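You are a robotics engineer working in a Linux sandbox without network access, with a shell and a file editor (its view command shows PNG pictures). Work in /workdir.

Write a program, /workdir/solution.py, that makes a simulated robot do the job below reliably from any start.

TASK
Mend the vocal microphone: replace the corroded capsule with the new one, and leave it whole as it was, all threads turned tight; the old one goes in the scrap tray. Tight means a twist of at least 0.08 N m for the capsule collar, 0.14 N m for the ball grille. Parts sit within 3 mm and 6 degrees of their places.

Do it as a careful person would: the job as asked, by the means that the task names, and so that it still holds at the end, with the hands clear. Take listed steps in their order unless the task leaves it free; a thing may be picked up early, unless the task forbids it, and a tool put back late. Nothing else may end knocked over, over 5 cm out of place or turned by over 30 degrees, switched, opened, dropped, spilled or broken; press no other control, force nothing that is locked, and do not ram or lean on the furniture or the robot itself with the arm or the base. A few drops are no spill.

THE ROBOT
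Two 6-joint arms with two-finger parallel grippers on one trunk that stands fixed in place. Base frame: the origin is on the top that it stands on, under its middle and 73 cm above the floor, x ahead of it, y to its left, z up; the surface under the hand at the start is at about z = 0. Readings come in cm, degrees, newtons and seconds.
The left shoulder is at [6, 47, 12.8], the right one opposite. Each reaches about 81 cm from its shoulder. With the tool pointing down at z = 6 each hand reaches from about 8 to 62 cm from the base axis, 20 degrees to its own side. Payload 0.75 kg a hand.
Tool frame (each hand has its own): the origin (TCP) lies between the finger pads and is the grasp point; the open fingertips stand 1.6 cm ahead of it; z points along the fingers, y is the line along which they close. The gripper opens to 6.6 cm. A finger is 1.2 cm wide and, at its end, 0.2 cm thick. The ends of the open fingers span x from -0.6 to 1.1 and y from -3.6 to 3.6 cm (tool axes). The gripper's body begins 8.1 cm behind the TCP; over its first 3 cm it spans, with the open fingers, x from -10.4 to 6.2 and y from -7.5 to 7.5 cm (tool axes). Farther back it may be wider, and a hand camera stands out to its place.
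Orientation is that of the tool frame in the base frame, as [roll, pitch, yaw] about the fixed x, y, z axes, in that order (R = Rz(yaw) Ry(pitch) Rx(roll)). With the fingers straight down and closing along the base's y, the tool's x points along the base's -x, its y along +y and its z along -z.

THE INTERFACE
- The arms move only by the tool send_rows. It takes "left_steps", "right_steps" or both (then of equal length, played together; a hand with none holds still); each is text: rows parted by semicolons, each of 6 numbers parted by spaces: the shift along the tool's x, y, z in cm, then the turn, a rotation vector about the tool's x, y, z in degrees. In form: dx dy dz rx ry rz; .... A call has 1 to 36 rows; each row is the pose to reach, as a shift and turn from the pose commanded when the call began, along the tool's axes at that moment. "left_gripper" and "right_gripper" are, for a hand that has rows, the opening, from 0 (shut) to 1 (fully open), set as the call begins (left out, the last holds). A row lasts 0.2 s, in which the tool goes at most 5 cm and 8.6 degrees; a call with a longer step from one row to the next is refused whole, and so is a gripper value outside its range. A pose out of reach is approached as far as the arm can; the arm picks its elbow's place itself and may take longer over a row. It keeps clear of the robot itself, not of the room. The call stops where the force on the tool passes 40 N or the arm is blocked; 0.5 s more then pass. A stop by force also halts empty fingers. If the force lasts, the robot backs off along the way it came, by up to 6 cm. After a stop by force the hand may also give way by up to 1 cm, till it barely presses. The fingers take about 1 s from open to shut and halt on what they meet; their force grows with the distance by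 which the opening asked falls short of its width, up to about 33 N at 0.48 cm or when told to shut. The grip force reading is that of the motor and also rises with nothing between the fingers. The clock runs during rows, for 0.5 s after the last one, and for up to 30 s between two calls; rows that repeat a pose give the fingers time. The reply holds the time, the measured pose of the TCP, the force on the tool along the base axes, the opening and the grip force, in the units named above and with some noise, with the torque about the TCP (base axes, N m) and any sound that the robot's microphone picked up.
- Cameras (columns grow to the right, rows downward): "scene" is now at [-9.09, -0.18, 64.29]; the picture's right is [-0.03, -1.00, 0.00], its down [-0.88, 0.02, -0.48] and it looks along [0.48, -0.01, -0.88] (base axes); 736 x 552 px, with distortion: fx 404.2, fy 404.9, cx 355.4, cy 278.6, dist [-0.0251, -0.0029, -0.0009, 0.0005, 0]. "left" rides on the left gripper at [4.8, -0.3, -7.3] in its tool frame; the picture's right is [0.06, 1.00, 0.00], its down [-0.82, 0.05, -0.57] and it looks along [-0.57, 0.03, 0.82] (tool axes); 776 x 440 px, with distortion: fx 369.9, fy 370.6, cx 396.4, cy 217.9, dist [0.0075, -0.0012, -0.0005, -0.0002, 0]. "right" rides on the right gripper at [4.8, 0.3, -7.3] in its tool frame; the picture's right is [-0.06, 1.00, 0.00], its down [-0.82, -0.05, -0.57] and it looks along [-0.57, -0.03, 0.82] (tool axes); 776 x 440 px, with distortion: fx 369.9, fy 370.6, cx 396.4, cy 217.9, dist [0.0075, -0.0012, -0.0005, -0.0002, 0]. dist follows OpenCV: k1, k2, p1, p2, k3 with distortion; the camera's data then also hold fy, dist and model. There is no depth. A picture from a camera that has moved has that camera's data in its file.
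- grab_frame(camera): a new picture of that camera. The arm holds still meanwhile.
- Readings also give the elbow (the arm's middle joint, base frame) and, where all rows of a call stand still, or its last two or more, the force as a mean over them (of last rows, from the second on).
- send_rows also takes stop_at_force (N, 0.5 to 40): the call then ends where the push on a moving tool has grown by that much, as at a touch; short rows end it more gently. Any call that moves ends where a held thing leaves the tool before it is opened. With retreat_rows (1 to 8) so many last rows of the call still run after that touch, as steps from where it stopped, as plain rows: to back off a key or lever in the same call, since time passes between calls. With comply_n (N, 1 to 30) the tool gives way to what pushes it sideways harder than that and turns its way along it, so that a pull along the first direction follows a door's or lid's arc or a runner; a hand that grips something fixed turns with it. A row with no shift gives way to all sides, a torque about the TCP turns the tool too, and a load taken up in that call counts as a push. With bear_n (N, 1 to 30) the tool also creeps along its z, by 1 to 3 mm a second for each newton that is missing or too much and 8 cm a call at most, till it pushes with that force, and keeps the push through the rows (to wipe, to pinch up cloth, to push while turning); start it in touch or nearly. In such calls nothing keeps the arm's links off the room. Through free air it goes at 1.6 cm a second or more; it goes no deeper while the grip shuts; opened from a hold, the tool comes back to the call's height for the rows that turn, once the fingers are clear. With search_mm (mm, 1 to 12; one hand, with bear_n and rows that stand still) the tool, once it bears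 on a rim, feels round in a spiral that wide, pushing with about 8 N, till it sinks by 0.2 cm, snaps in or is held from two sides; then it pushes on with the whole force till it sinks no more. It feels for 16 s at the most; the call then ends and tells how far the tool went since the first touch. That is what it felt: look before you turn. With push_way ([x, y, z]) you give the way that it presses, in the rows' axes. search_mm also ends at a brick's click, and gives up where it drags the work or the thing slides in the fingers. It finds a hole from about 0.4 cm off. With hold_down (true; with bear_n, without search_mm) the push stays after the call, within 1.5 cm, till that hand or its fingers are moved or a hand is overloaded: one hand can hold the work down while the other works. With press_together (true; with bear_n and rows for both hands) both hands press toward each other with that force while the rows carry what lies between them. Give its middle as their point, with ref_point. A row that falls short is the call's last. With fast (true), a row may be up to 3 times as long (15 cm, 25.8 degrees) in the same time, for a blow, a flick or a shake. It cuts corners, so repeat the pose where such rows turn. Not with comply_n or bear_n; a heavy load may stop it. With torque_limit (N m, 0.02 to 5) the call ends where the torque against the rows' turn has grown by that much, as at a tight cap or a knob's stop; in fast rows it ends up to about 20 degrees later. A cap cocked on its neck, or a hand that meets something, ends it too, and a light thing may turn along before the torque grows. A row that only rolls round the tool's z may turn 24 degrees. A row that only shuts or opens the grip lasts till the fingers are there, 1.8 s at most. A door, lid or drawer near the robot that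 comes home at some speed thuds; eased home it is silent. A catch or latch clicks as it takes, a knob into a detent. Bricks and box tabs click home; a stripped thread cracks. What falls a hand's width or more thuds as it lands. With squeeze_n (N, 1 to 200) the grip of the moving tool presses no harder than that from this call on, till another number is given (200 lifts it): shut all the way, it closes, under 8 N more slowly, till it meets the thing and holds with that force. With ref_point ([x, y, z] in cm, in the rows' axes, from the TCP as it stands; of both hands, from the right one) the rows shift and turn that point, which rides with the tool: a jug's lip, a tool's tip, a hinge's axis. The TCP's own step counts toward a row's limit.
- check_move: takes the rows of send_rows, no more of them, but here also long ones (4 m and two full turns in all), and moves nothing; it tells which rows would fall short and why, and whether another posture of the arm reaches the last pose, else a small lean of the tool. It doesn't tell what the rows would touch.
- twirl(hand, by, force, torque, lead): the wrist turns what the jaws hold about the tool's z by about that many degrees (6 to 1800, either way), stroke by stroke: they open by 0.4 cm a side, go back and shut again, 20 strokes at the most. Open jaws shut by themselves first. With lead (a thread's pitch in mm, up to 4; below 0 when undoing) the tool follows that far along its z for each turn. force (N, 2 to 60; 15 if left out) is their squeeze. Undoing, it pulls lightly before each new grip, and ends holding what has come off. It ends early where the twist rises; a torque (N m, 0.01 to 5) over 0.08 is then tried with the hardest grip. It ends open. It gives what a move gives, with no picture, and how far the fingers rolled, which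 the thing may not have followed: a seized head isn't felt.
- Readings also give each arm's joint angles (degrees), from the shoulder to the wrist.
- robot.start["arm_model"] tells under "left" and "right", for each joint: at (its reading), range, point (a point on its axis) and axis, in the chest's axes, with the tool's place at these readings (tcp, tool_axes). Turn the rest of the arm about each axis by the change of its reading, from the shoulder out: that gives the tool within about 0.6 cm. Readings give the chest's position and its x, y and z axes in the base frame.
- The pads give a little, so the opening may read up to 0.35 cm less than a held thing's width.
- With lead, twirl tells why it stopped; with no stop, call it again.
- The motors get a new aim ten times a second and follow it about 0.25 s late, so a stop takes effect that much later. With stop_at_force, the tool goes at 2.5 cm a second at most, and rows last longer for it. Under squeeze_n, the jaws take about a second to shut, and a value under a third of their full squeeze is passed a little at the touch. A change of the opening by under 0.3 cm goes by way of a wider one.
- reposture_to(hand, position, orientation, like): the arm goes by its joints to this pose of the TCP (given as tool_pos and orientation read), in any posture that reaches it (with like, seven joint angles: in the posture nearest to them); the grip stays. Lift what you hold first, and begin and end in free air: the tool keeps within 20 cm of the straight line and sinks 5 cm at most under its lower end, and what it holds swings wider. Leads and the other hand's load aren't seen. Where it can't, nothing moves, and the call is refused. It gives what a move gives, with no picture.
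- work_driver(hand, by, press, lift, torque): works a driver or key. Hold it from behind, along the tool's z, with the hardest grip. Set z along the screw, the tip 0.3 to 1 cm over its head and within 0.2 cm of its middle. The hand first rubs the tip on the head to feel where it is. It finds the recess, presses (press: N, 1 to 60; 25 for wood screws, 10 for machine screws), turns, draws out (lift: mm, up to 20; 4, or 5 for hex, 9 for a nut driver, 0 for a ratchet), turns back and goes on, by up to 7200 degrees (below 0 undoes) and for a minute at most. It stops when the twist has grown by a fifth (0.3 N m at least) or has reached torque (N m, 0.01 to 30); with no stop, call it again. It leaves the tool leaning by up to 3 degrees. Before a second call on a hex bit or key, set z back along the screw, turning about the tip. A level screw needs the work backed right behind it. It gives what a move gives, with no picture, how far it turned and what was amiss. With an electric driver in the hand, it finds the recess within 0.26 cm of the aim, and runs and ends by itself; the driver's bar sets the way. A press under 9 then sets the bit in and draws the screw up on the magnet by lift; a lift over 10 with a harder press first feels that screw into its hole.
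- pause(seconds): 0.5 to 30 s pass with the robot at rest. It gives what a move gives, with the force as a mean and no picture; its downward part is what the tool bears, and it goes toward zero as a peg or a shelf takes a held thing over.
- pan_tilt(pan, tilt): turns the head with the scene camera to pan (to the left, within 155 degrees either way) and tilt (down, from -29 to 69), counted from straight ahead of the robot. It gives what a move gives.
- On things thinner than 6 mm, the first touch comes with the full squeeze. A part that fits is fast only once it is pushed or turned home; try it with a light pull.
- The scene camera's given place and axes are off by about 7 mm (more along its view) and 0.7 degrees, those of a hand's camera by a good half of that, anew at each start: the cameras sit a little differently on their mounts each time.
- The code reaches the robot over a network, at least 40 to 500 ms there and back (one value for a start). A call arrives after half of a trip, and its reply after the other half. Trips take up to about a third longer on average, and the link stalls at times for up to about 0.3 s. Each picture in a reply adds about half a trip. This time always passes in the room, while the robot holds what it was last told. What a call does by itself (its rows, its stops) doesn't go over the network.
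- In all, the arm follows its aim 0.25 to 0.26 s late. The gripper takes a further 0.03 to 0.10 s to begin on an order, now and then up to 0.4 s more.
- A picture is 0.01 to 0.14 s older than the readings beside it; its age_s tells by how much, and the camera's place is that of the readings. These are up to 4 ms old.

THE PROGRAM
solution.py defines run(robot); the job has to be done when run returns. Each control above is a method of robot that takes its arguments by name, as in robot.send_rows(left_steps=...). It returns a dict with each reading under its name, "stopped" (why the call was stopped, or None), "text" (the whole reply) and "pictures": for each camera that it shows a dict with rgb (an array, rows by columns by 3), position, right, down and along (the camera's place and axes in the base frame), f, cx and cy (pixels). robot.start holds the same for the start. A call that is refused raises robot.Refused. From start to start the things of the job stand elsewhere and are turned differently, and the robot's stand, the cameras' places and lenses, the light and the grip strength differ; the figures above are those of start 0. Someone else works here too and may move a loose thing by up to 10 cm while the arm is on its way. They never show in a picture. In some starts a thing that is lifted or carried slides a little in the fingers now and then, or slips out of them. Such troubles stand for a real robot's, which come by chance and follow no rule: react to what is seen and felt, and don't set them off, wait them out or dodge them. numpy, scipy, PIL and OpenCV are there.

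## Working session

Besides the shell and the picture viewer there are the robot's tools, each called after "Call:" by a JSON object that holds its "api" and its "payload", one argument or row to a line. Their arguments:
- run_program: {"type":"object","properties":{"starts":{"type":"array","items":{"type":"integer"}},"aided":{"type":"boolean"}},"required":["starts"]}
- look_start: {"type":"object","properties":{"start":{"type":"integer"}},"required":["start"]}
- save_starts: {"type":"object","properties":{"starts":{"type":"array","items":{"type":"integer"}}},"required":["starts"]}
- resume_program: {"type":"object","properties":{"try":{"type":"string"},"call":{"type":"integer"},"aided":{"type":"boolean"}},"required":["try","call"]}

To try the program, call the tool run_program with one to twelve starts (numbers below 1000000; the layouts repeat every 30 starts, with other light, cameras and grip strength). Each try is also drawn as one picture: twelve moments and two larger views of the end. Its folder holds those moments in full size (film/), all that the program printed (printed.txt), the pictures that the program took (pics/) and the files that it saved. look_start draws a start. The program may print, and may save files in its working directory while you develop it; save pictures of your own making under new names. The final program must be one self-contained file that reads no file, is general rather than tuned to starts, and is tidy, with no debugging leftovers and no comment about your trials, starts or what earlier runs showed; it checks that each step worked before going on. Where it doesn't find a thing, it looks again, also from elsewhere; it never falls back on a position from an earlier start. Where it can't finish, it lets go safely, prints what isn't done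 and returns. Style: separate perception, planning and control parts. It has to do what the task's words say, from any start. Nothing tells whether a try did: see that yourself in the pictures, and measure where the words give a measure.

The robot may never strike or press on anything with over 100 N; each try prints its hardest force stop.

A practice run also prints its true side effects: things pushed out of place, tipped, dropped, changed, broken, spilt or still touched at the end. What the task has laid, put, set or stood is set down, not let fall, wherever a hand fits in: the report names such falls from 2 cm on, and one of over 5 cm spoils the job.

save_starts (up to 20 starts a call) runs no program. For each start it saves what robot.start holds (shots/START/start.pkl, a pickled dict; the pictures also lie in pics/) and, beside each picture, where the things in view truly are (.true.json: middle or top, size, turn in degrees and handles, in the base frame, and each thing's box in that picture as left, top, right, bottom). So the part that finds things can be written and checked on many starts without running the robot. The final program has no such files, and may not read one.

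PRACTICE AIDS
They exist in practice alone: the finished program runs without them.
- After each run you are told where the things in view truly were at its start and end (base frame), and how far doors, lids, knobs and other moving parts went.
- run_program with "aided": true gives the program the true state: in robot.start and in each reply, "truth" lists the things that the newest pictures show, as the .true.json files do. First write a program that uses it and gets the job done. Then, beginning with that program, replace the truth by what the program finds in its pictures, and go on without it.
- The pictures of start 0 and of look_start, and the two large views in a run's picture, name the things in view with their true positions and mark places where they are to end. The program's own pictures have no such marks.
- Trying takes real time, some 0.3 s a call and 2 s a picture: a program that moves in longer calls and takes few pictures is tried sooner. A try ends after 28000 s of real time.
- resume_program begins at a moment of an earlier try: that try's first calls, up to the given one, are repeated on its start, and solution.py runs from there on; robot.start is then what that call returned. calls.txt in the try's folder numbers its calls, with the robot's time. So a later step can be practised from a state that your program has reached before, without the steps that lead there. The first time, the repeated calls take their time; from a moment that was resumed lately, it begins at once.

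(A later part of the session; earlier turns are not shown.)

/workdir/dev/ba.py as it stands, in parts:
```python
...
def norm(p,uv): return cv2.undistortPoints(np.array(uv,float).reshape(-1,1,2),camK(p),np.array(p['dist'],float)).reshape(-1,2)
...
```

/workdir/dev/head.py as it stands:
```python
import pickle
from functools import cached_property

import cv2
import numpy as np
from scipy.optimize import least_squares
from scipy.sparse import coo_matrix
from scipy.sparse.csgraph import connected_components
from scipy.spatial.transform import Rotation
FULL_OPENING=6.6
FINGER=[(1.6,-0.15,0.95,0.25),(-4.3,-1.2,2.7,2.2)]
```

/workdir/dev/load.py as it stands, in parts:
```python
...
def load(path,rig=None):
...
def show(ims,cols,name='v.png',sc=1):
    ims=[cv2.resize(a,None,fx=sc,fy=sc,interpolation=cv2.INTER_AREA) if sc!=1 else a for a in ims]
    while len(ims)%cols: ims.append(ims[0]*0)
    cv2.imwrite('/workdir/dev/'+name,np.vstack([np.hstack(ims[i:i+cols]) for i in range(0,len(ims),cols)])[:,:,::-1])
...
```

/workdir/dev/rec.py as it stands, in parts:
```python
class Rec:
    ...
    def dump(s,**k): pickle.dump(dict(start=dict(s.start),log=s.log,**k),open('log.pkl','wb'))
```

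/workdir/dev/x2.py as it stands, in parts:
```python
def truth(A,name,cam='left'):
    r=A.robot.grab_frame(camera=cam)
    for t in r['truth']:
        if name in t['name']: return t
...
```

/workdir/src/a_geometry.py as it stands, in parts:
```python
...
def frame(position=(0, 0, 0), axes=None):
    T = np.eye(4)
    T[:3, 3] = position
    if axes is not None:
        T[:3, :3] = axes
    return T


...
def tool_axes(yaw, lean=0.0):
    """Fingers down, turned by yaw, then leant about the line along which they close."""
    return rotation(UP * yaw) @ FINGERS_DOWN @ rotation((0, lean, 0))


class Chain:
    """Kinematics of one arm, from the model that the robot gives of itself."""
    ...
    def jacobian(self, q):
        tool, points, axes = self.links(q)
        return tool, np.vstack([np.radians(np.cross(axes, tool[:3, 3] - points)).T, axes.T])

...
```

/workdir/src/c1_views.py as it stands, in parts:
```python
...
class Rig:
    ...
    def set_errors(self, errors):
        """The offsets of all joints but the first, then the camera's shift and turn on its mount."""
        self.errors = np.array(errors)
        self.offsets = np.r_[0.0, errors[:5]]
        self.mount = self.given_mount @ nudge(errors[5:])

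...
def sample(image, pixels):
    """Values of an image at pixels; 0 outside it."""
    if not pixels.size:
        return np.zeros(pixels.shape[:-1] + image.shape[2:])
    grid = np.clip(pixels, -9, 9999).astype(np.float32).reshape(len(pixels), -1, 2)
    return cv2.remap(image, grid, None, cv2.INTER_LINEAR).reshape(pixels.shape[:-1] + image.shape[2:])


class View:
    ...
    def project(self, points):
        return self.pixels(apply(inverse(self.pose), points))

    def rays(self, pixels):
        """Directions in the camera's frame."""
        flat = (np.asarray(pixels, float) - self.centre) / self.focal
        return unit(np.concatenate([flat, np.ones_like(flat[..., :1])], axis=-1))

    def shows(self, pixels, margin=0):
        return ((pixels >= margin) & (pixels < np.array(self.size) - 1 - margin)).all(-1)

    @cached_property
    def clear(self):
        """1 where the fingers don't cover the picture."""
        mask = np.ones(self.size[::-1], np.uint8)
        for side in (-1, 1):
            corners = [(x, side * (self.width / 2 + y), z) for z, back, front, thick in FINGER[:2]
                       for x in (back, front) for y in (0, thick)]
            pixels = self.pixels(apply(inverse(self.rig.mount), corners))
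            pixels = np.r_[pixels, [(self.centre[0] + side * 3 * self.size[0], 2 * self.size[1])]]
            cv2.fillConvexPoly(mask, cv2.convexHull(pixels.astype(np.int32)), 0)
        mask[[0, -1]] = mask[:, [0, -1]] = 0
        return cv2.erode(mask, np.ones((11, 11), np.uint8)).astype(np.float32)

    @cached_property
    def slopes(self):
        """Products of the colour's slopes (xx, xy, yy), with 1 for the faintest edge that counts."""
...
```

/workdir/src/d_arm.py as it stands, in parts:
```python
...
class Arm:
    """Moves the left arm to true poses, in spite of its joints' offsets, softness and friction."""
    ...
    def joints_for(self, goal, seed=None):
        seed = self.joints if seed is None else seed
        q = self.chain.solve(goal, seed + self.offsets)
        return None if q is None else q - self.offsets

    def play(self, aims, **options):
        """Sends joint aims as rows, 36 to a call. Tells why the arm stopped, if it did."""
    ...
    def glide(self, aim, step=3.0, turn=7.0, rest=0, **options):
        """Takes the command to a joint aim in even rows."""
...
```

```bash
cd /workdir/dev && cat > t_fric.py <<'EOF'
from load import *
rows=[]
for s in (0,1):
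    L=pickle.load(open(f'../runs/026_start{s}/fric.pkl','rb')); lag=np.array([l[2]-l[3] for l in L]); dq=np.array([l[3]-l[1] for l in L]); da=np.array([l[2]-l[0] for l in L])
    ims=[]
    for j in range(6):
        a=np.full((300,636,3),255,np.uint8); sc=70 if j in(1,2) else 200; a[150]=180
        for g in (-2,-1,-.5,.5,1,2):
            if abs(g*sc)<150: a[int(150-g*sc)]=230
        for i in range(len(L)):
            col=(255,0,0) if dq[i,j]>.04 else (0,0,255) if dq[i,j]<-.04 else (0,160,0); cv2.circle(a,(i*6+3,int(150-lag[i,j]*sc)),2,col,-1)
        cv2.putText(a,f'start {s} joint {j}',(4,16),0,.5,(0,0,0),1); ims.append(a)
    rows+=ims
    if s==0: print(np.c_[dq,lag][10:28])
show(rows,3)
EOF
python3 t_fric.py
```

```text
[[ 0.03  0.09  0.01 -0.22  0.11  0.01 -0.27  0.32 -0.43  0.26  0.53 -0.22]
 [-0.05 -0.01 -0.07 -0.    0.08 -0.04 -0.38  0.03 -0.61  0.11  0.3  -0.32]
 [-0.27 -0.13 -0.17 -0.24 -0.05 -0.37 -0.26 -0.14 -0.69  0.2   0.2  -0.1 ]
 [ 0.   -0.2  -0.11 -0.27 -0.12  0.   -0.41 -0.24 -0.83  0.32  0.17 -0.25]
 [-0.26 -0.51 -0.17 -0.06 -0.1  -0.24 -0.3  -0.03 -0.91  0.23  0.12 -0.17]
 [-0.17 -0.27 -0.32 -0.13 -0.12 -0.16 -0.28 -0.06 -0.85  0.2   0.09 -0.16]
 [-0.18 -0.3  -0.25 -0.12 -0.3  -0.17 -0.25 -0.05 -0.84  0.17  0.24 -0.14]
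 [-0.09 -0.14 -0.31 -0.19 -0.06 -0.1  -0.31 -0.21 -0.79  0.22  0.15 -0.19]
 [-0.02 -0.32 -0.22 -0.18 -0.1   0.07 -0.44 -0.19 -0.82  0.25  0.1  -0.41]
 [-0.04 -0.02 -0.1   0.22 -0.08 -0.12 -0.25  0.13 -0.47  0.18  0.33 -0.15]
 [-0.    0.   -0.    0.    0.    0.1  -0.1   0.43 -0.22  0.33  0.48 -0.1 ]
 [ 0.18 -0.01  0.18 -0.   -0.03  0.18 -0.13  0.74 -0.15  0.48  0.66 -0.12]
 [ 0.24  0.37  0.14  0.33  0.27  0.26 -0.21  0.66 -0.04  0.3   0.54 -0.23]
 [ 0.06  0.42  0.24  0.12  0.19  0.05 -0.13  0.54 -0.02  0.34  0.49 -0.13]
 [ 0.11  0.34  0.29  0.27  0.08  0.11 -0.08  0.5  -0.07  0.22  0.56 -0.09]
 [ 0.09  0.16  0.15  0.2   0.2   0.09 -0.02  0.65  0.03  0.17  0.52 -0.03]
 [ 0.26  0.17  0.29  0.    0.1   0.24 -0.13  0.78 -0.01  0.32  0.57 -0.12]
 [ 0.01  0.35  0.36  0.26  0.14 -0.01  0.01  0.72 -0.12  0.2   0.58  0.04]]
```

View /workdir/dev/v.png

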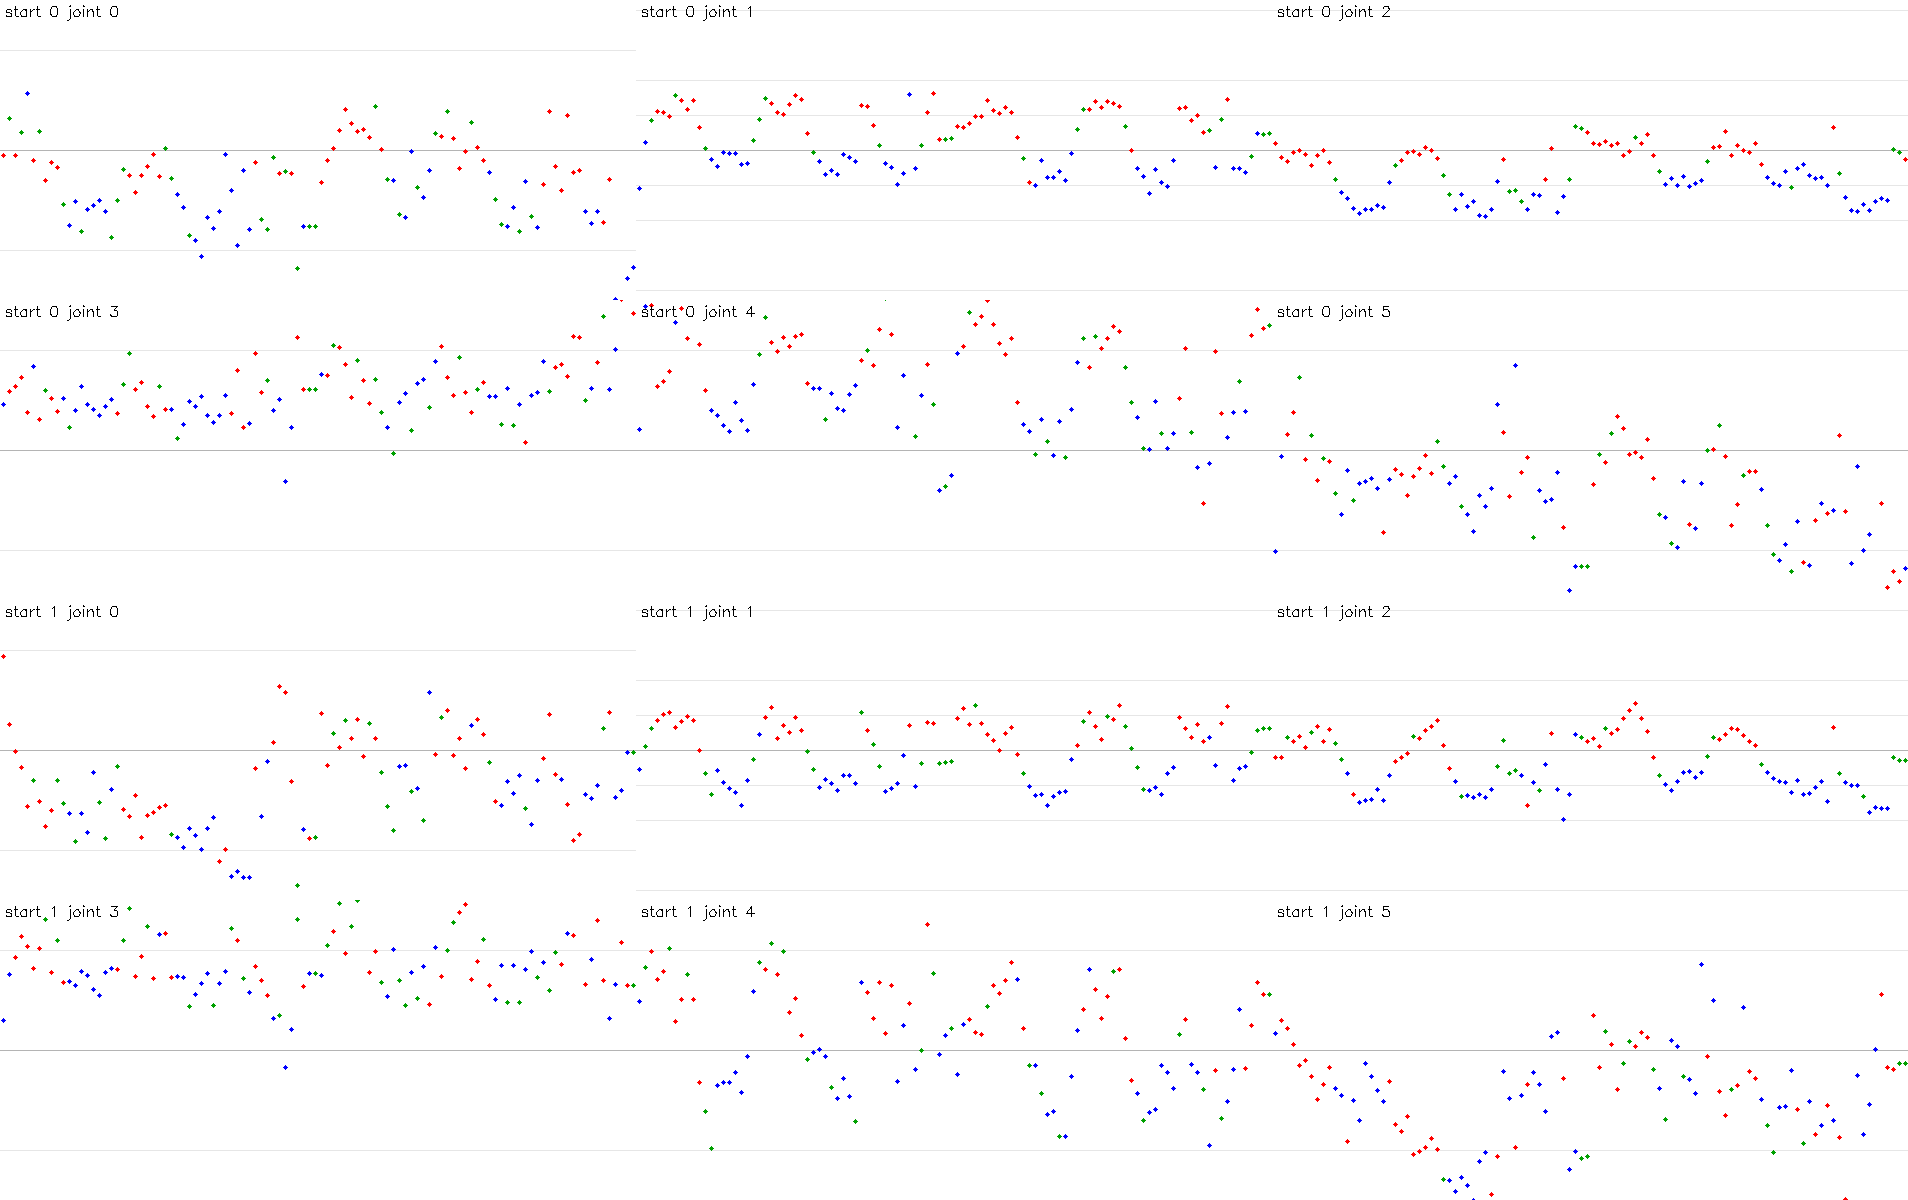

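```bash
cd /workdir && cat > dev/exp_fric.py <<'EOF'
def run(robot):
    A=Arm(robot); L=[]
    def go(aim,tag,n=1,**k):
        a0,q0=A.aim.copy(),A.joints.copy(); A.play(list(np.linspace(a0,aim,n+1)[1:]),**k); L.append((a0,q0,A.aim.copy(),A.joints.copy(),A.reply['left_ft_force'],A.reply['left_ft_torque'],A.reply['t'],tag))
    A.glide(A.joints_for(frame((14,22,26),tool_axes(-30))))
    A.glide(A.joints_for(frame((14,26,22),tool_axes(-30))))
    sgn=1
    for step,n in [(.02,1),(.05,1),(.1,1),(.2,1),(.4,1),(.2,4),(.4,8)]:
        sgn=-sgn; A.glide(A.aim+sgn*2*np.ones(6))
        for i in range(20): go(A.aim+sgn*step*np.ones(6),(step,n),n)
    pickle.dump((L,dict(robot.start)),open('fric.pkl','wb'))
EOF
cat dev/head.py src/a_geometry.py src/d_arm.py dev/exp_fric.py > solution.py
```

```text
(no output)
```

Call:
{"api": "run_program", "payload": {
  "starts": [0]
}}

```text
start 0: the program ran to its end; ended at 185 s after 149 calls; force stops 0; side effects: none; picture: runs/027_start0/film.png
truly, at the start (base frame, cm): new capsule middle [20.2, 18.7, 2.0], turned 160.0 degrees; ball grille middle [19.8, 0.0, 15.1], turned -90.0 degrees; scrap tray top [18.8, -13.9, 0.4], turned -82.0 degrees; long block middle [24.8, -35.5, 4.0], turned -83.0 degrees; extra long block middle [40.8, -35.5, 5.3], turned -91.0 degrees; diffuser frame middle [27.3, -52.0, 1.6], turned -90.0 degrees; capsule stand middle [16.8, 13.0, 1.3], turned -90.0 degrees; short block middle [32.8, -35.5, 1.5], turned -91.0 degrees; microphone leaflet middle [48.1, 2.4, 13.3], turned -85.0 degrees; extra long block middle [32.8, -27.5, 5.3], turned -85.0 degrees; long block middle [24.8, -27.5, 4.0], turned -94.0 degrees; short block middle [16.8, -35.5, 1.5], turned -83.0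 degrees; diffuser leaflet middle [56.7, -52.0, 13.3], turned -90.0 degrees; medium block middle [24.8, -68.5, 2.8], turned -99.0 degrees; medium block middle [16.8, -27.5, 2.8], turned -88.0 degrees; short block middle [40.8, -27.5, 1.5], turned -94.0 degrees
truly, at the end (base frame, cm): new capsule middle [20.2, 18.7, 2.0], turned 160.0 degrees; ball grille middle [19.8, 0.0, 15.1], turned -90.0 degrees; scrap tray top [18.8, -13.9, 0.4], turned -82.0 degrees; long block middle [24.8, -35.5, 4.0], turned -83.0 degrees; extra long block middle [40.8, -35.5, 5.3], turned -91.0 degrees; diffuser frame middle [27.3, -52.0, 1.6], turned -90.0 degrees; short block middle [32.8, -35.5, 1.5], turned -91.0 degrees; extra long block middle [32.8, -27.5, 5.3], turned -85.0 degrees; long block middle [24.8, -27.5, 4.0], turned -94.0 degrees; short block middle [16.8, -35.5, 1.5], turned -83.0 degrees; diffuser leaflet middle [56.7, -52.0, 13.3], turned -90.0 degrees; medium block middle [24.8, -68.5, 2.8], turned -99.0 degrees; capsule stand middle [16.8, 13.0, 1.3], turned -90.0 degrees; medium block middle [16.8, -27.5, 2.8], turned -88.0 degrees; short block middle [40.8, -27.5, 1.5], turned -94.0 degrees; microphone leaflet middle [48.1, 2.4, 13.3], turned -85.0 degrees
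```

```bash
cd /workdir/dev && cat > t_fric2.py <<'EOF'
from load import *
L,st=pickle.load(open(f'../runs/027_start0/fric.pkl','rb')); ch=Chain(st,'left'); np.set_printoptions(precision=3)
for k in range(0,len(L),20):
    l=L[k:k+20]; dq=np.array([x[3]-x[1]-(x[2]-x[0]) for x in l]); J=ch.jacobian(l[10][3])[1]
    print(l[0][-1],'dq sd',dq.std(0),'cart sd',(dq@J.T).std(0),'stuck',(np.abs(np.array([x[3]-x[1] for x in l]))<.012).mean(0))
print(np.array([x[3]-x[1] for x in L[20:40]]).T.round(2))
EOF
python3 t_fric2.py
```

```text
(0.02, 1) dq sd [0.054 0.047 0.035 0.063 0.055 0.07 ] cart sd [0.025 0.014 0.024 0.065 0.076 0.032] stuck [0.25 0.15 0.1  0.3  0.   0.2 ]
(0.05, 1) dq sd [0.096 0.105 0.055 0.094 0.106 0.118] cart sd [0.046 0.021 0.053 0.17  0.136 0.053] stuck [0.15 0.1  0.15 0.3  0.15 0.15]
(0.1, 1) dq sd [0.127 0.131 0.091 0.086 0.143 0.142] cart sd [0.04  0.037 0.062 0.239 0.09  0.047] stuck [0.05 0.1  0.2  0.   0.15 0.05]
(0.2, 1) dq sd [0.108 0.101 0.086 0.075 0.067 0.118] cart sd [0.038 0.04  0.033 0.099 0.07  0.04 ] stuck [0.   0.   0.05 0.   0.   0.  ]
(0.4, 1) dq sd [0.126 0.206 0.185 0.177 0.183 0.141] cart sd [0.055 0.052 0.05  0.175 0.212 0.102] stuck [0.   0.05 0.   0.   0.   0.  ]
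(0.2, 4) dq sd [0.176 0.145 0.141 0.18  0.157 0.214] cart sd [0.047 0.069 0.074 0.241 0.174 0.115] stuck [0.05 0.   0.05 0.   0.   0.05]
(0.4, 8) dq sd [0.289 0.144 0.156 0.277 0.187 0.309] cart sd [0.054 0.061 0.079 0.24  0.179 0.142] stuck [0. 0. 0. 0. 0. 0.]
[[ 0.03  0.2   0.03  0.03 -0.04  0.07  0.04  0.01  0.34 -0.03  0.05 -0.01 -0.06  0.08  0.01 -0.03 -0.01  0.    0.11  0.21]
 [ 0.26  0.08 -0.05  0.07  0.03  0.04  0.04 -0.03  0.04  0.05  0.11 -0.02 -0.01 -0.    0.43  0.05 -0.02  0.02  0.06  0.06]
 [ 0.06  0.01  0.07  0.02  0.02  0.07  0.    0.04  0.23  0.04  0.03  0.03  0.08  0.    0.08  0.    0.05  0.1   0.09 -0.04]
 [ 0.01 -0.02 -0.    0.31  0.06 -0.02 -0.02 -0.   -0.04  0.06  0.25  0.    0.06 -0.08  0.13  0.06  0.   -0.01  0.   -0.01]
 [ 0.18  0.05 -0.02  0.31  0.03  0.04  0.09 -0.01  0.01 -0.01  0.17 -0.01  0.    0.06  0.28  0.03 -0.03  0.02 -0.15  0.12]
 [-0.06  0.21  0.13 -0.07  0.06  0.07  0.05  0.01  0.44 -0.03  0.05 -0.01 -0.06  0.08  0.01 -0.03  0.09 -0.    0.11  0.21]]
```

```bash
cd /workdir
tail -22 runs/020_start8/printed.txt | cut -c1-200; echo; tail -28 runs/023_start8/printed.txt | cut -c1-200; grep -h -o '"stopped.*' runs/02*_start8/calls.txt | head; head -c 600 runs/023_start8/calls.txt; tail -3 runs/023_start8/calls.txt | cut -c1-300
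```

```text
turn p[20.01 10.15 15.16] c[20.08  9.87 15.5 ] tilt[-0.1  0.2] yaw-100 F[-2.5, 6.3, 0.9] T[0.13, -0.24, 0.0] w2.69  ([19.8, 10.0, 14.0], 174.0, 0, [13.4, 14.7])
turn p[20.02 10.16 15.14] c[20.08  9.87 15.45] tilt[-0.1  0.5] yaw-99 F[-0.4, 2.2, 5.8] T[0.27, -0.12, 0.02] w2.65  ([19.8, 10.0, 14.0], 6.0, 0, [13.3, 14.6])
turn p[20.02 10.18 14.91] c[20.06  9.96 15.4 ] tilt[-0.1  0.4] yaw-100 F[-0.3, 0.6, 0.1] T[0.05, -0.25, -0.01] w2.65  ([19.8, 10.0, 13.9], -165.0, 0, [13.3, 14.6])
turn p[19.99 10.17 14.88] c[20.03  9.94 15.48] tilt[0.  0.3] yaw-99 F[1.2, -2.0, 1.5] T[0.26, -0.24, -0.03] w2.68  ([19.8, 10.0, 13.9], 26.0, 0, [13.2, 14.5])
turn p[19.99 10.04 14.89] c[20.04 10.07 15.81] tilt[0.1 0.1] yaw-100 F[0.5, -2.0, -4.4] T[-0.2, -0.13, 0.01] w2.63  ([19.8, 10.0, 13.9], -144.0, 0, [13.2, 14.5])
turn p[20.03 10.16 14.88] c[20.04 10.07 15.76] tilt[0.  0.2] yaw-100 F[1.4, -3.1, -1.7] T[0.13, 0.0, 0.03] w2.7  ([19.8, 10.0, 13.8], 47.0, 0, [13.2, 14.5])
[(67, 45.0, 0.04, "left joints allow a turn about the tool's z of: [310.0, -40.0]"), (63, 42.0, 0.01, "left joints allow a turn about the tool's z of: [300.0, -40.0]"), (59, 37.0, 0.05, "left joints a
turn p[19.45 11.29 14.97] c[20.   10.02 15.78] tilt[-1.1  2.8] yaw-65 F[-9.2, 21.0, 8.5] T[0.38, 0.01, 0.2] w1.96  ([19.8, 10.0, 13.8], -18.0, 0, [13.1, 14.4])

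turn p[20.02 10.17 15.79] c[20.14  9.84 16.25] tilt[0.2 0.4] yaw-99 F[-2.2, 3.0, -0.5] T[0.14, -0.48, 0.03] w4.83  ([19.8, 10.0, 15.4], 109.0, 0, [12.5, 18.3])
turn p[20.02 10.22 15.79] c[20.14  9.84 16.2 ] tilt[0.2 0.7] yaw-99 F[-3.9, 7.2, 1.2] T[0.01, -0.52, 0.04] w4.88  ([19.8, 10.0, 15.3], -60.0, 0, [12.4, 18.3])
turn p[20.03 10.1  15.53] c[19.96 10.13 16.32] tilt[0.2 0.2] yaw-100 F[2.8, -6.3, -1.0] T[0.25, -0.44, 0.05] w4.82  ([19.8, 10.0, 15.3], 131.0, 0, [12.4, 18.2])
turn p[20.02 10.15 15.53] c[19.99 10.05 16.37] tilt[0.1 0.1] yaw-99 F[1.9, -5.0, -0.9] T[0.12, -0.03, 0.07] w4.79  ([19.8, 10.0, 15.3], -38.0, 0, [12.3, 18.2])
turn p[20.   10.09 15.5 ] c[19.99 10.05 16.32] tilt[ 0.1 -0.1] yaw-99 F[1.8, -4.2, 0.1] T[0.06, -0.01, 0.05] w4.83  ([19.8, 10.0, 15.2], 154.0, 0, [12.3, 18.1])
turn p[20.01 10.18 15.5 ] c[19.99 10.05 16.27] tilt[0.1 0.1] yaw-99 F[1.1, -3.2, 0.2] T[0.17, 0.14, 0.03] w4.83  ([19.8, 10.0, 15.2], -15.0, 0, [12.2, 18.1])
[(67, -16.0, 0.04), (63, -20.0, 0.04), (58, -24.0, 0.04), (55, -27.0, 0.06), (51, -31.0, 0.03), (47, -35.0, 0.05), (42, -40.0, 0.0), (39, -43.0, 0.09), (35, -47.0, 0.08), (31, -51.0, 0.04), (27, -55.0
turn p[19.25 10.42 15.56] c[19.75  9.76 16.3 ] tilt[-0.9  1.3] yaw-19 F[-7.5, 8.7, 3.4] T[0.29, -0.09, 1.07] w4.8  ([19.8, 10.0, 15.1], -82.0, 0, [12.2, 18.1])
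1 3.2 s send_rows
2 5.6 s send_rows
3 5.7 s grab_frame
4 8.6 s send_rows
5 8.7 s grab_frame
6 9.7 s send_rows
7 10.5 s send_rows
8 11.3 s send_rows
9 12.1 s send_rows
10 12.1 s grab_frame
11 12.2 s grab_frame
12 13.2 s send_rows
13 14.1 s send_rows
14 14.8 s send_rows
15 15.6 s send_rows
16 15.7 s grab_frame
17 15.8 s grab_frame
18 15.9 s grab_frame
19 18.7 s send_rows
20 18.8 s grab_frame
21 18.9 s grab_frame
22 85.0 s twirl
23 85.1 s grab_frame
24 85.2 s grab_frame
25 127.7 s twirl
26 127.8 s grab_frame
27 127.9 s grab_frame
28 164.4 s twirl
29 164.5 s grab_frame
30 164.6 s grab_frame
31 170550 755.1 s send_rows
551 756.3 s send_rows
552 756.4 s grab_frame
```

```bash
cd /workdir && grep '^\[(' runs/023_start8/printed.txt | cut -c1-900;  grep '^\[(' runs/020_start8/printed.txt | sed -E 's/, "left[^"]*"//g' | cut -c1-900
```

```text
[(67, -16.0, 0.04), (63, -20.0, 0.04), (58, -24.0, 0.04), (55, -27.0, 0.06), (51, -31.0, 0.03), (47, -35.0, 0.05), (42, -40.0, 0.0), (39, -43.0, 0.09), (35, -47.0, 0.08), (31, -51.0, 0.04), (27, -55.0, 0.08), (23, -59.0, 0.08), (19, -63.0, 0.14), (16, -66.0, 0.19), (12, -69.0, 0.23), (8, -73.0, 0.24), (5, -77.0, 0.26), (1, -81.0, 0.27), (-1, -82.0, 0.7), (-5, -82.0, 0.82), (-5, -82.0, 1.43), (-9, -82.0, 1.32), (-17, -82.0, 0.68), (-19, -82.0, 1.07)]
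[(67, 45.0, 0.04), (63, 42.0, 0.01), (59, 37.0, 0.05), (55, 33.0, 0.04), (51, 29.0, 0.04), (47, 26.0, 0.03), (43, 22.0, 0.03), (39, 18.0, 0.05), (35, 14.0, 0.06), (31, 10.0, 0.08), (27, 6.0, 0.07), (23, 2.0, 0.09), (19, -1.0, 0.13), (15, -4.0, 0.12), (11, -6.0, 0.07), (8, -9.0, 0.18), (4, -13.0, 0.16), (0, -16.0, 0.18), (-3, -18.0, 0.32), (-6, -18.0, 0.45), (-11, -18.0, 0.44), (-15, -18.0, 0.38), (-21, -18.0, 0.19), (-24, -18.0, 0.23), (-28, -18.0, 0.32), (-31, -18.0, 0.43), (-35, -18.0, 0.41), (-41, -18.0, 0.12), (-44, -18.0, 0.28), (-48, -18.0, 0.36), (-50, -18.0, 0.73), (-57, -18.0, 0.12), (-61, -18.0, 0.13), (-65, -18.0, 0.2)]
```

```bash
cd /workdir && sed -i 's/^from scipy.optimize/from dataclasses import dataclass\nfrom itertools import product\nfrom scipy import ndimage\nfrom scipy.optimize/; /coo_matrix/d; /connected_components/d' dev/head.py && python3 - <<'EOF'
s=open('/workdir/src/c1_views.py').read()
s=s.replace('''    @cached_property
    def slopes(self):''','''    @cached_property
    def hues(self):
        """The logarithms of red over green, of blue over green and of green."""
        red, green, blue = cv2.split(np.log(cv2.GaussianBlur(self.rgb.astype(np.float32), (0, 0), 1.2) + 6))
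        return cv2.merge([red - green, blue - green, green])

    @cached_property
    def slopes(self):''')
open('/workdir/src/c1_views.py','w').write(s)
EOF
cat > src/c4_maps.py <<'EOF'
# ======================================================================
# Perception: colours and maps of the table
# ======================================================================

class Mapper:
    """Lays what many views show over a grid on the table. Colours count relative to the table's own."""

    CELL = 0.5
    GRID = np.stack(np.meshgrid(np.arange(-14, 54, CELL), np.arange(-42, 54, CELL), indexing="ij"), axis=-1)
    COLOURS = {
        "wood": ((-0.09, -0.35, -1.1), (0.2, 0.13, 2)),
        "hole": ((-0.1, -0.6, -9), (0.5, 0.3, -0.9)),
        "slate": ((-0.6, 0.42, -9), (-0.28, 0.75, 0.1)),
        "blue": ((-1.5, 0.72, -9), (-0.3, 2.0, 2)),
        "red": ((0.45, -0.1, -9), (2.5, 0.7, 2)),
        "yellow": ((-0.3, -3.0, -9), (0.25, -0.6, 2)),
        "brown": ((0.13, -0.4, -9), (0.45, 0.1, 0)),
        "grey": ((-0.32, 0.16, -1.2), (-0.07, 0.55, 2)),
    }

    def __init__(self, views):
        hues = np.concatenate([view.hues[view.clear > 0][::40] for view in views])
        bright = hues[hues[:, 2] > np.percentile(hues[:, 2], 25)]
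        self.wood = np.median(bright[bright[:, 1] < np.percentile(bright[:, 1], 70)], axis=0)

    def mask(self, view, colour):
        low, high = self.COLOURS[colour] + self.wood.astype(float)
        return (cv2.inRange(view.hues, low, high) > 0) * view.clear

    def _votes(self, views, masks, height):
        points = np.dstack([self.GRID, np.full(self.GRID.shape[:2], height)])
        return sum(sample(mask, view.project(points)) for view, mask in zip(views, masks))

    def share(self, views, colour, height):
        """For each cell, the share of the views that show a colour at that height over it."""
        hits = self._votes(views, [self.mask(view, colour) for view in views], height)
        return hits / (self._votes(views, [view.clear for view in views], height) + 0.3)

    def spots(self, views, colour, radius, height, allowed=True, count=3):
        """The best places for a patch of a colour, each with how well it stands out from its surroundings."""
        share = self.share(views, colour, height)
        inner, outer = (ndimage.gaussian_filter(share, size * radius / self.CELL) for size in (0.6, 1.6))
        merit = (inner - outer) * allowed
        peaks = np.argwhere((merit == ndimage.maximum_filter(merit, int(4 * radius / self.CELL) | 1)) & (merit > 0.02))
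        found = [(self.GRID[tuple(peak)], float(merit[tuple(peak)])) for peak in peaks]
        return sorted(found, key=lambda spot: -spot[1])[:count]

    def relief(self, views, top=28):
        """For each cell, the least height at which two views see past it to the bare table."""
        masks = [cv2.erode(self.mask(view, "wood"), np.ones((3, 3), np.uint8)) for view in views]
        heights = np.full(self.GRID.shape[:2], float(top))
        for height in range(top - 2, -1, -2):
            heights[self._votes(views, masks, height) > 1.5] = height
        return heights

    @classmethod
    def distance_from(cls, place):
        return np.linalg.norm(cls.GRID - place[:2], axis=-1)
EOF
cd dev && cat > t_map.py <<'EOF'
from load import *
E=pickle.load(open('cal24b.pkl','rb')); ims=[]
def im(a): return cv2.resize(np.clip(a[::-1,::-1]*255,0,255).astype(np.uint8),None,fx=1.6,fy=1.6,interpolation=cv2.INTER_NEAREST)
for s in E:
    d,rig,views=load(f'../runs/024_start{s}'); rig.set_errors(E[s][0]); T={k:t for v in views for k,t in v.truth.items()}; V=views[:14]; M=Mapper(V); t=time.time()
    H=M.relief(V); seen=M._votes(V,[v.clear for v in V],0); t=time.time()-t
    ims+=[im(np.dstack([H/28,H/28*(seen>1.5),H/28*(seen>1.5)])),im(np.dstack([M.share(V,'red',1),M.share(V,'slate',1.5),M.share(V,'blue',2)*2])),im(np.dstack([M.share(V,'brown',1),M.share(V,'grey',1),M.share(V,'hole',2.6)]))]
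    print(s,M.wood,'%.1fs'%t)
    for n,a in [('ball grille',('slate',3.5,1.5)),('scrap tray',('red',4.5,1)),('new capsule',('blue',1,2)),('capsule stand',('hole',.5,2.6))]:
        print('  ',n,T[n].get('centre',T[n].get('top')),[(tuple(p),round(m,2)) for p,m in [(p.tolist(),m) for p,m in M.spots(V,*a)]])
show(ims,6)
EOF
python3 t_map.py
```

```text
0 [ 0.23 -0.41  4.85] 0.4s
   ball grille [19.8, 0.0, 15.1] [((20.0, 2.5), 0.28), ((42.0, 4.0), 0.18), ((47.5, -8.5), 0.18)]
   scrap tray [18.8, -13.9, 0.4] [((19.0, -14.5), 0.49)]
   new capsule [20.2, 18.7, 2.0] [((20.5, 18.5), 0.1)]
   capsule stand [16.8, 13.0, 1.3] [((17.5, 13.0), 0.43), ((24.0, -23.0), 0.4), ((5.0, -33.5), 0.38)]
1 [ 0.23 -0.38  4.77] 0.3s
   ball grille [14.8, 5.0, 15.1] [((15.5, 8.0), 0.26), ((43.0, -5.5), 0.19), ((40.0, 4.5), 0.17)]
   scrap tray [16.8, -10.4, 0.4] [((18.5, -11.0), 0.57)]
   new capsule [14.5, 26.0, 2.0] [((15.0, 26.0), 0.24)]
   capsule stand [11.8, 18.0, 1.3] [((12.5, 18.5), 0.42), ((4.5, 36.0), 0.38), ((6.0, -33.5), 0.35)]
3 [ 0.2  -0.42  4.76] 0.3s
   ball grille [19.8, 0.0, 15.1] [((20.0, 3.0), 0.37), ((40.5, 0.5), 0.21), ((53.5, -21.5), 0.14)]
   scrap tray [22.3, -13.1, 0.4] [((23.0, -14.0), 0.52)]
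   new capsule [26.3, 1.6, 2.0] [((26.0, 2.5), 0.27)]
   capsule stand [16.8, 13.0, 1.3] [((16.5, 13.5), 0.45), ((31.0, -30.0), 0.42), ((5.5, 4.5), 0.36)]
17 [ 0.22 -0.4   4.85] 0.4s
   ball grille [19.8, 10.0, 15.1] [((19.0, 12.5), 0.33), ((42.5, 15.0), 0.21), ((53.5, -6.5), 0.19)]
   scrap tray [18.2, -5.3, 1.4] [((18.0, -5.5), 0.58), ((17.5, -42.0), 0.05), ((53.5, -42.0), 0.02)]
   new capsule [9.1, 12.7, 1.0] [((9.0, 12.0), 0.45)]
   capsule stand [9.8, 20.1, 1.3] [((15.0, 46.5), 0.37), ((0.0, 50.5), 0.37), ((28.0, -19.0), 0.35)]
21 [ 0.23 -0.42  5.08] 0.3s
   ball grille [19.8, 10.0, 15.1] [((19.5, 12.0), 0.33), ((45.5, 3.5), 0.17), ((53.5, -5.5), 0.16)]
   scrap tray [13.3, -3.4, 1.4] [((13.0, -4.0), 0.58), ((17.5, -42.0), 0.06)]
   new capsule [19.8, 5.5, 2.9] [((19.5, 5.5), 0.08)]
   capsule stand [16.8, 23.0, 1.3] [((-3.5, -37.5), 0.39), ((17.0, 23.0), 0.39), ((16.5, 43.5), 0.39)]
22 [ 0.2  -0.4   4.68] 0.3s
   ball grille [19.8, 0.0, 15.1] [((19.0, 1.5), 0.38), ((43.0, 8.5), 0.2), ((53.5, -11.5), 0.13)]
   scrap tray [23.6, -17.1, 0.4] [((23.0, -19.0), 0.51)]
   new capsule [24.3, 7.5, 1.0] [((23.0, 8.0), 0.48)]
   capsule stand [16.8, 13.0, 1.3] [((16.0, 12.5), 0.43), ((16.5, 44.5), 0.38), ((18.5, -38.0), 0.37)]
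```

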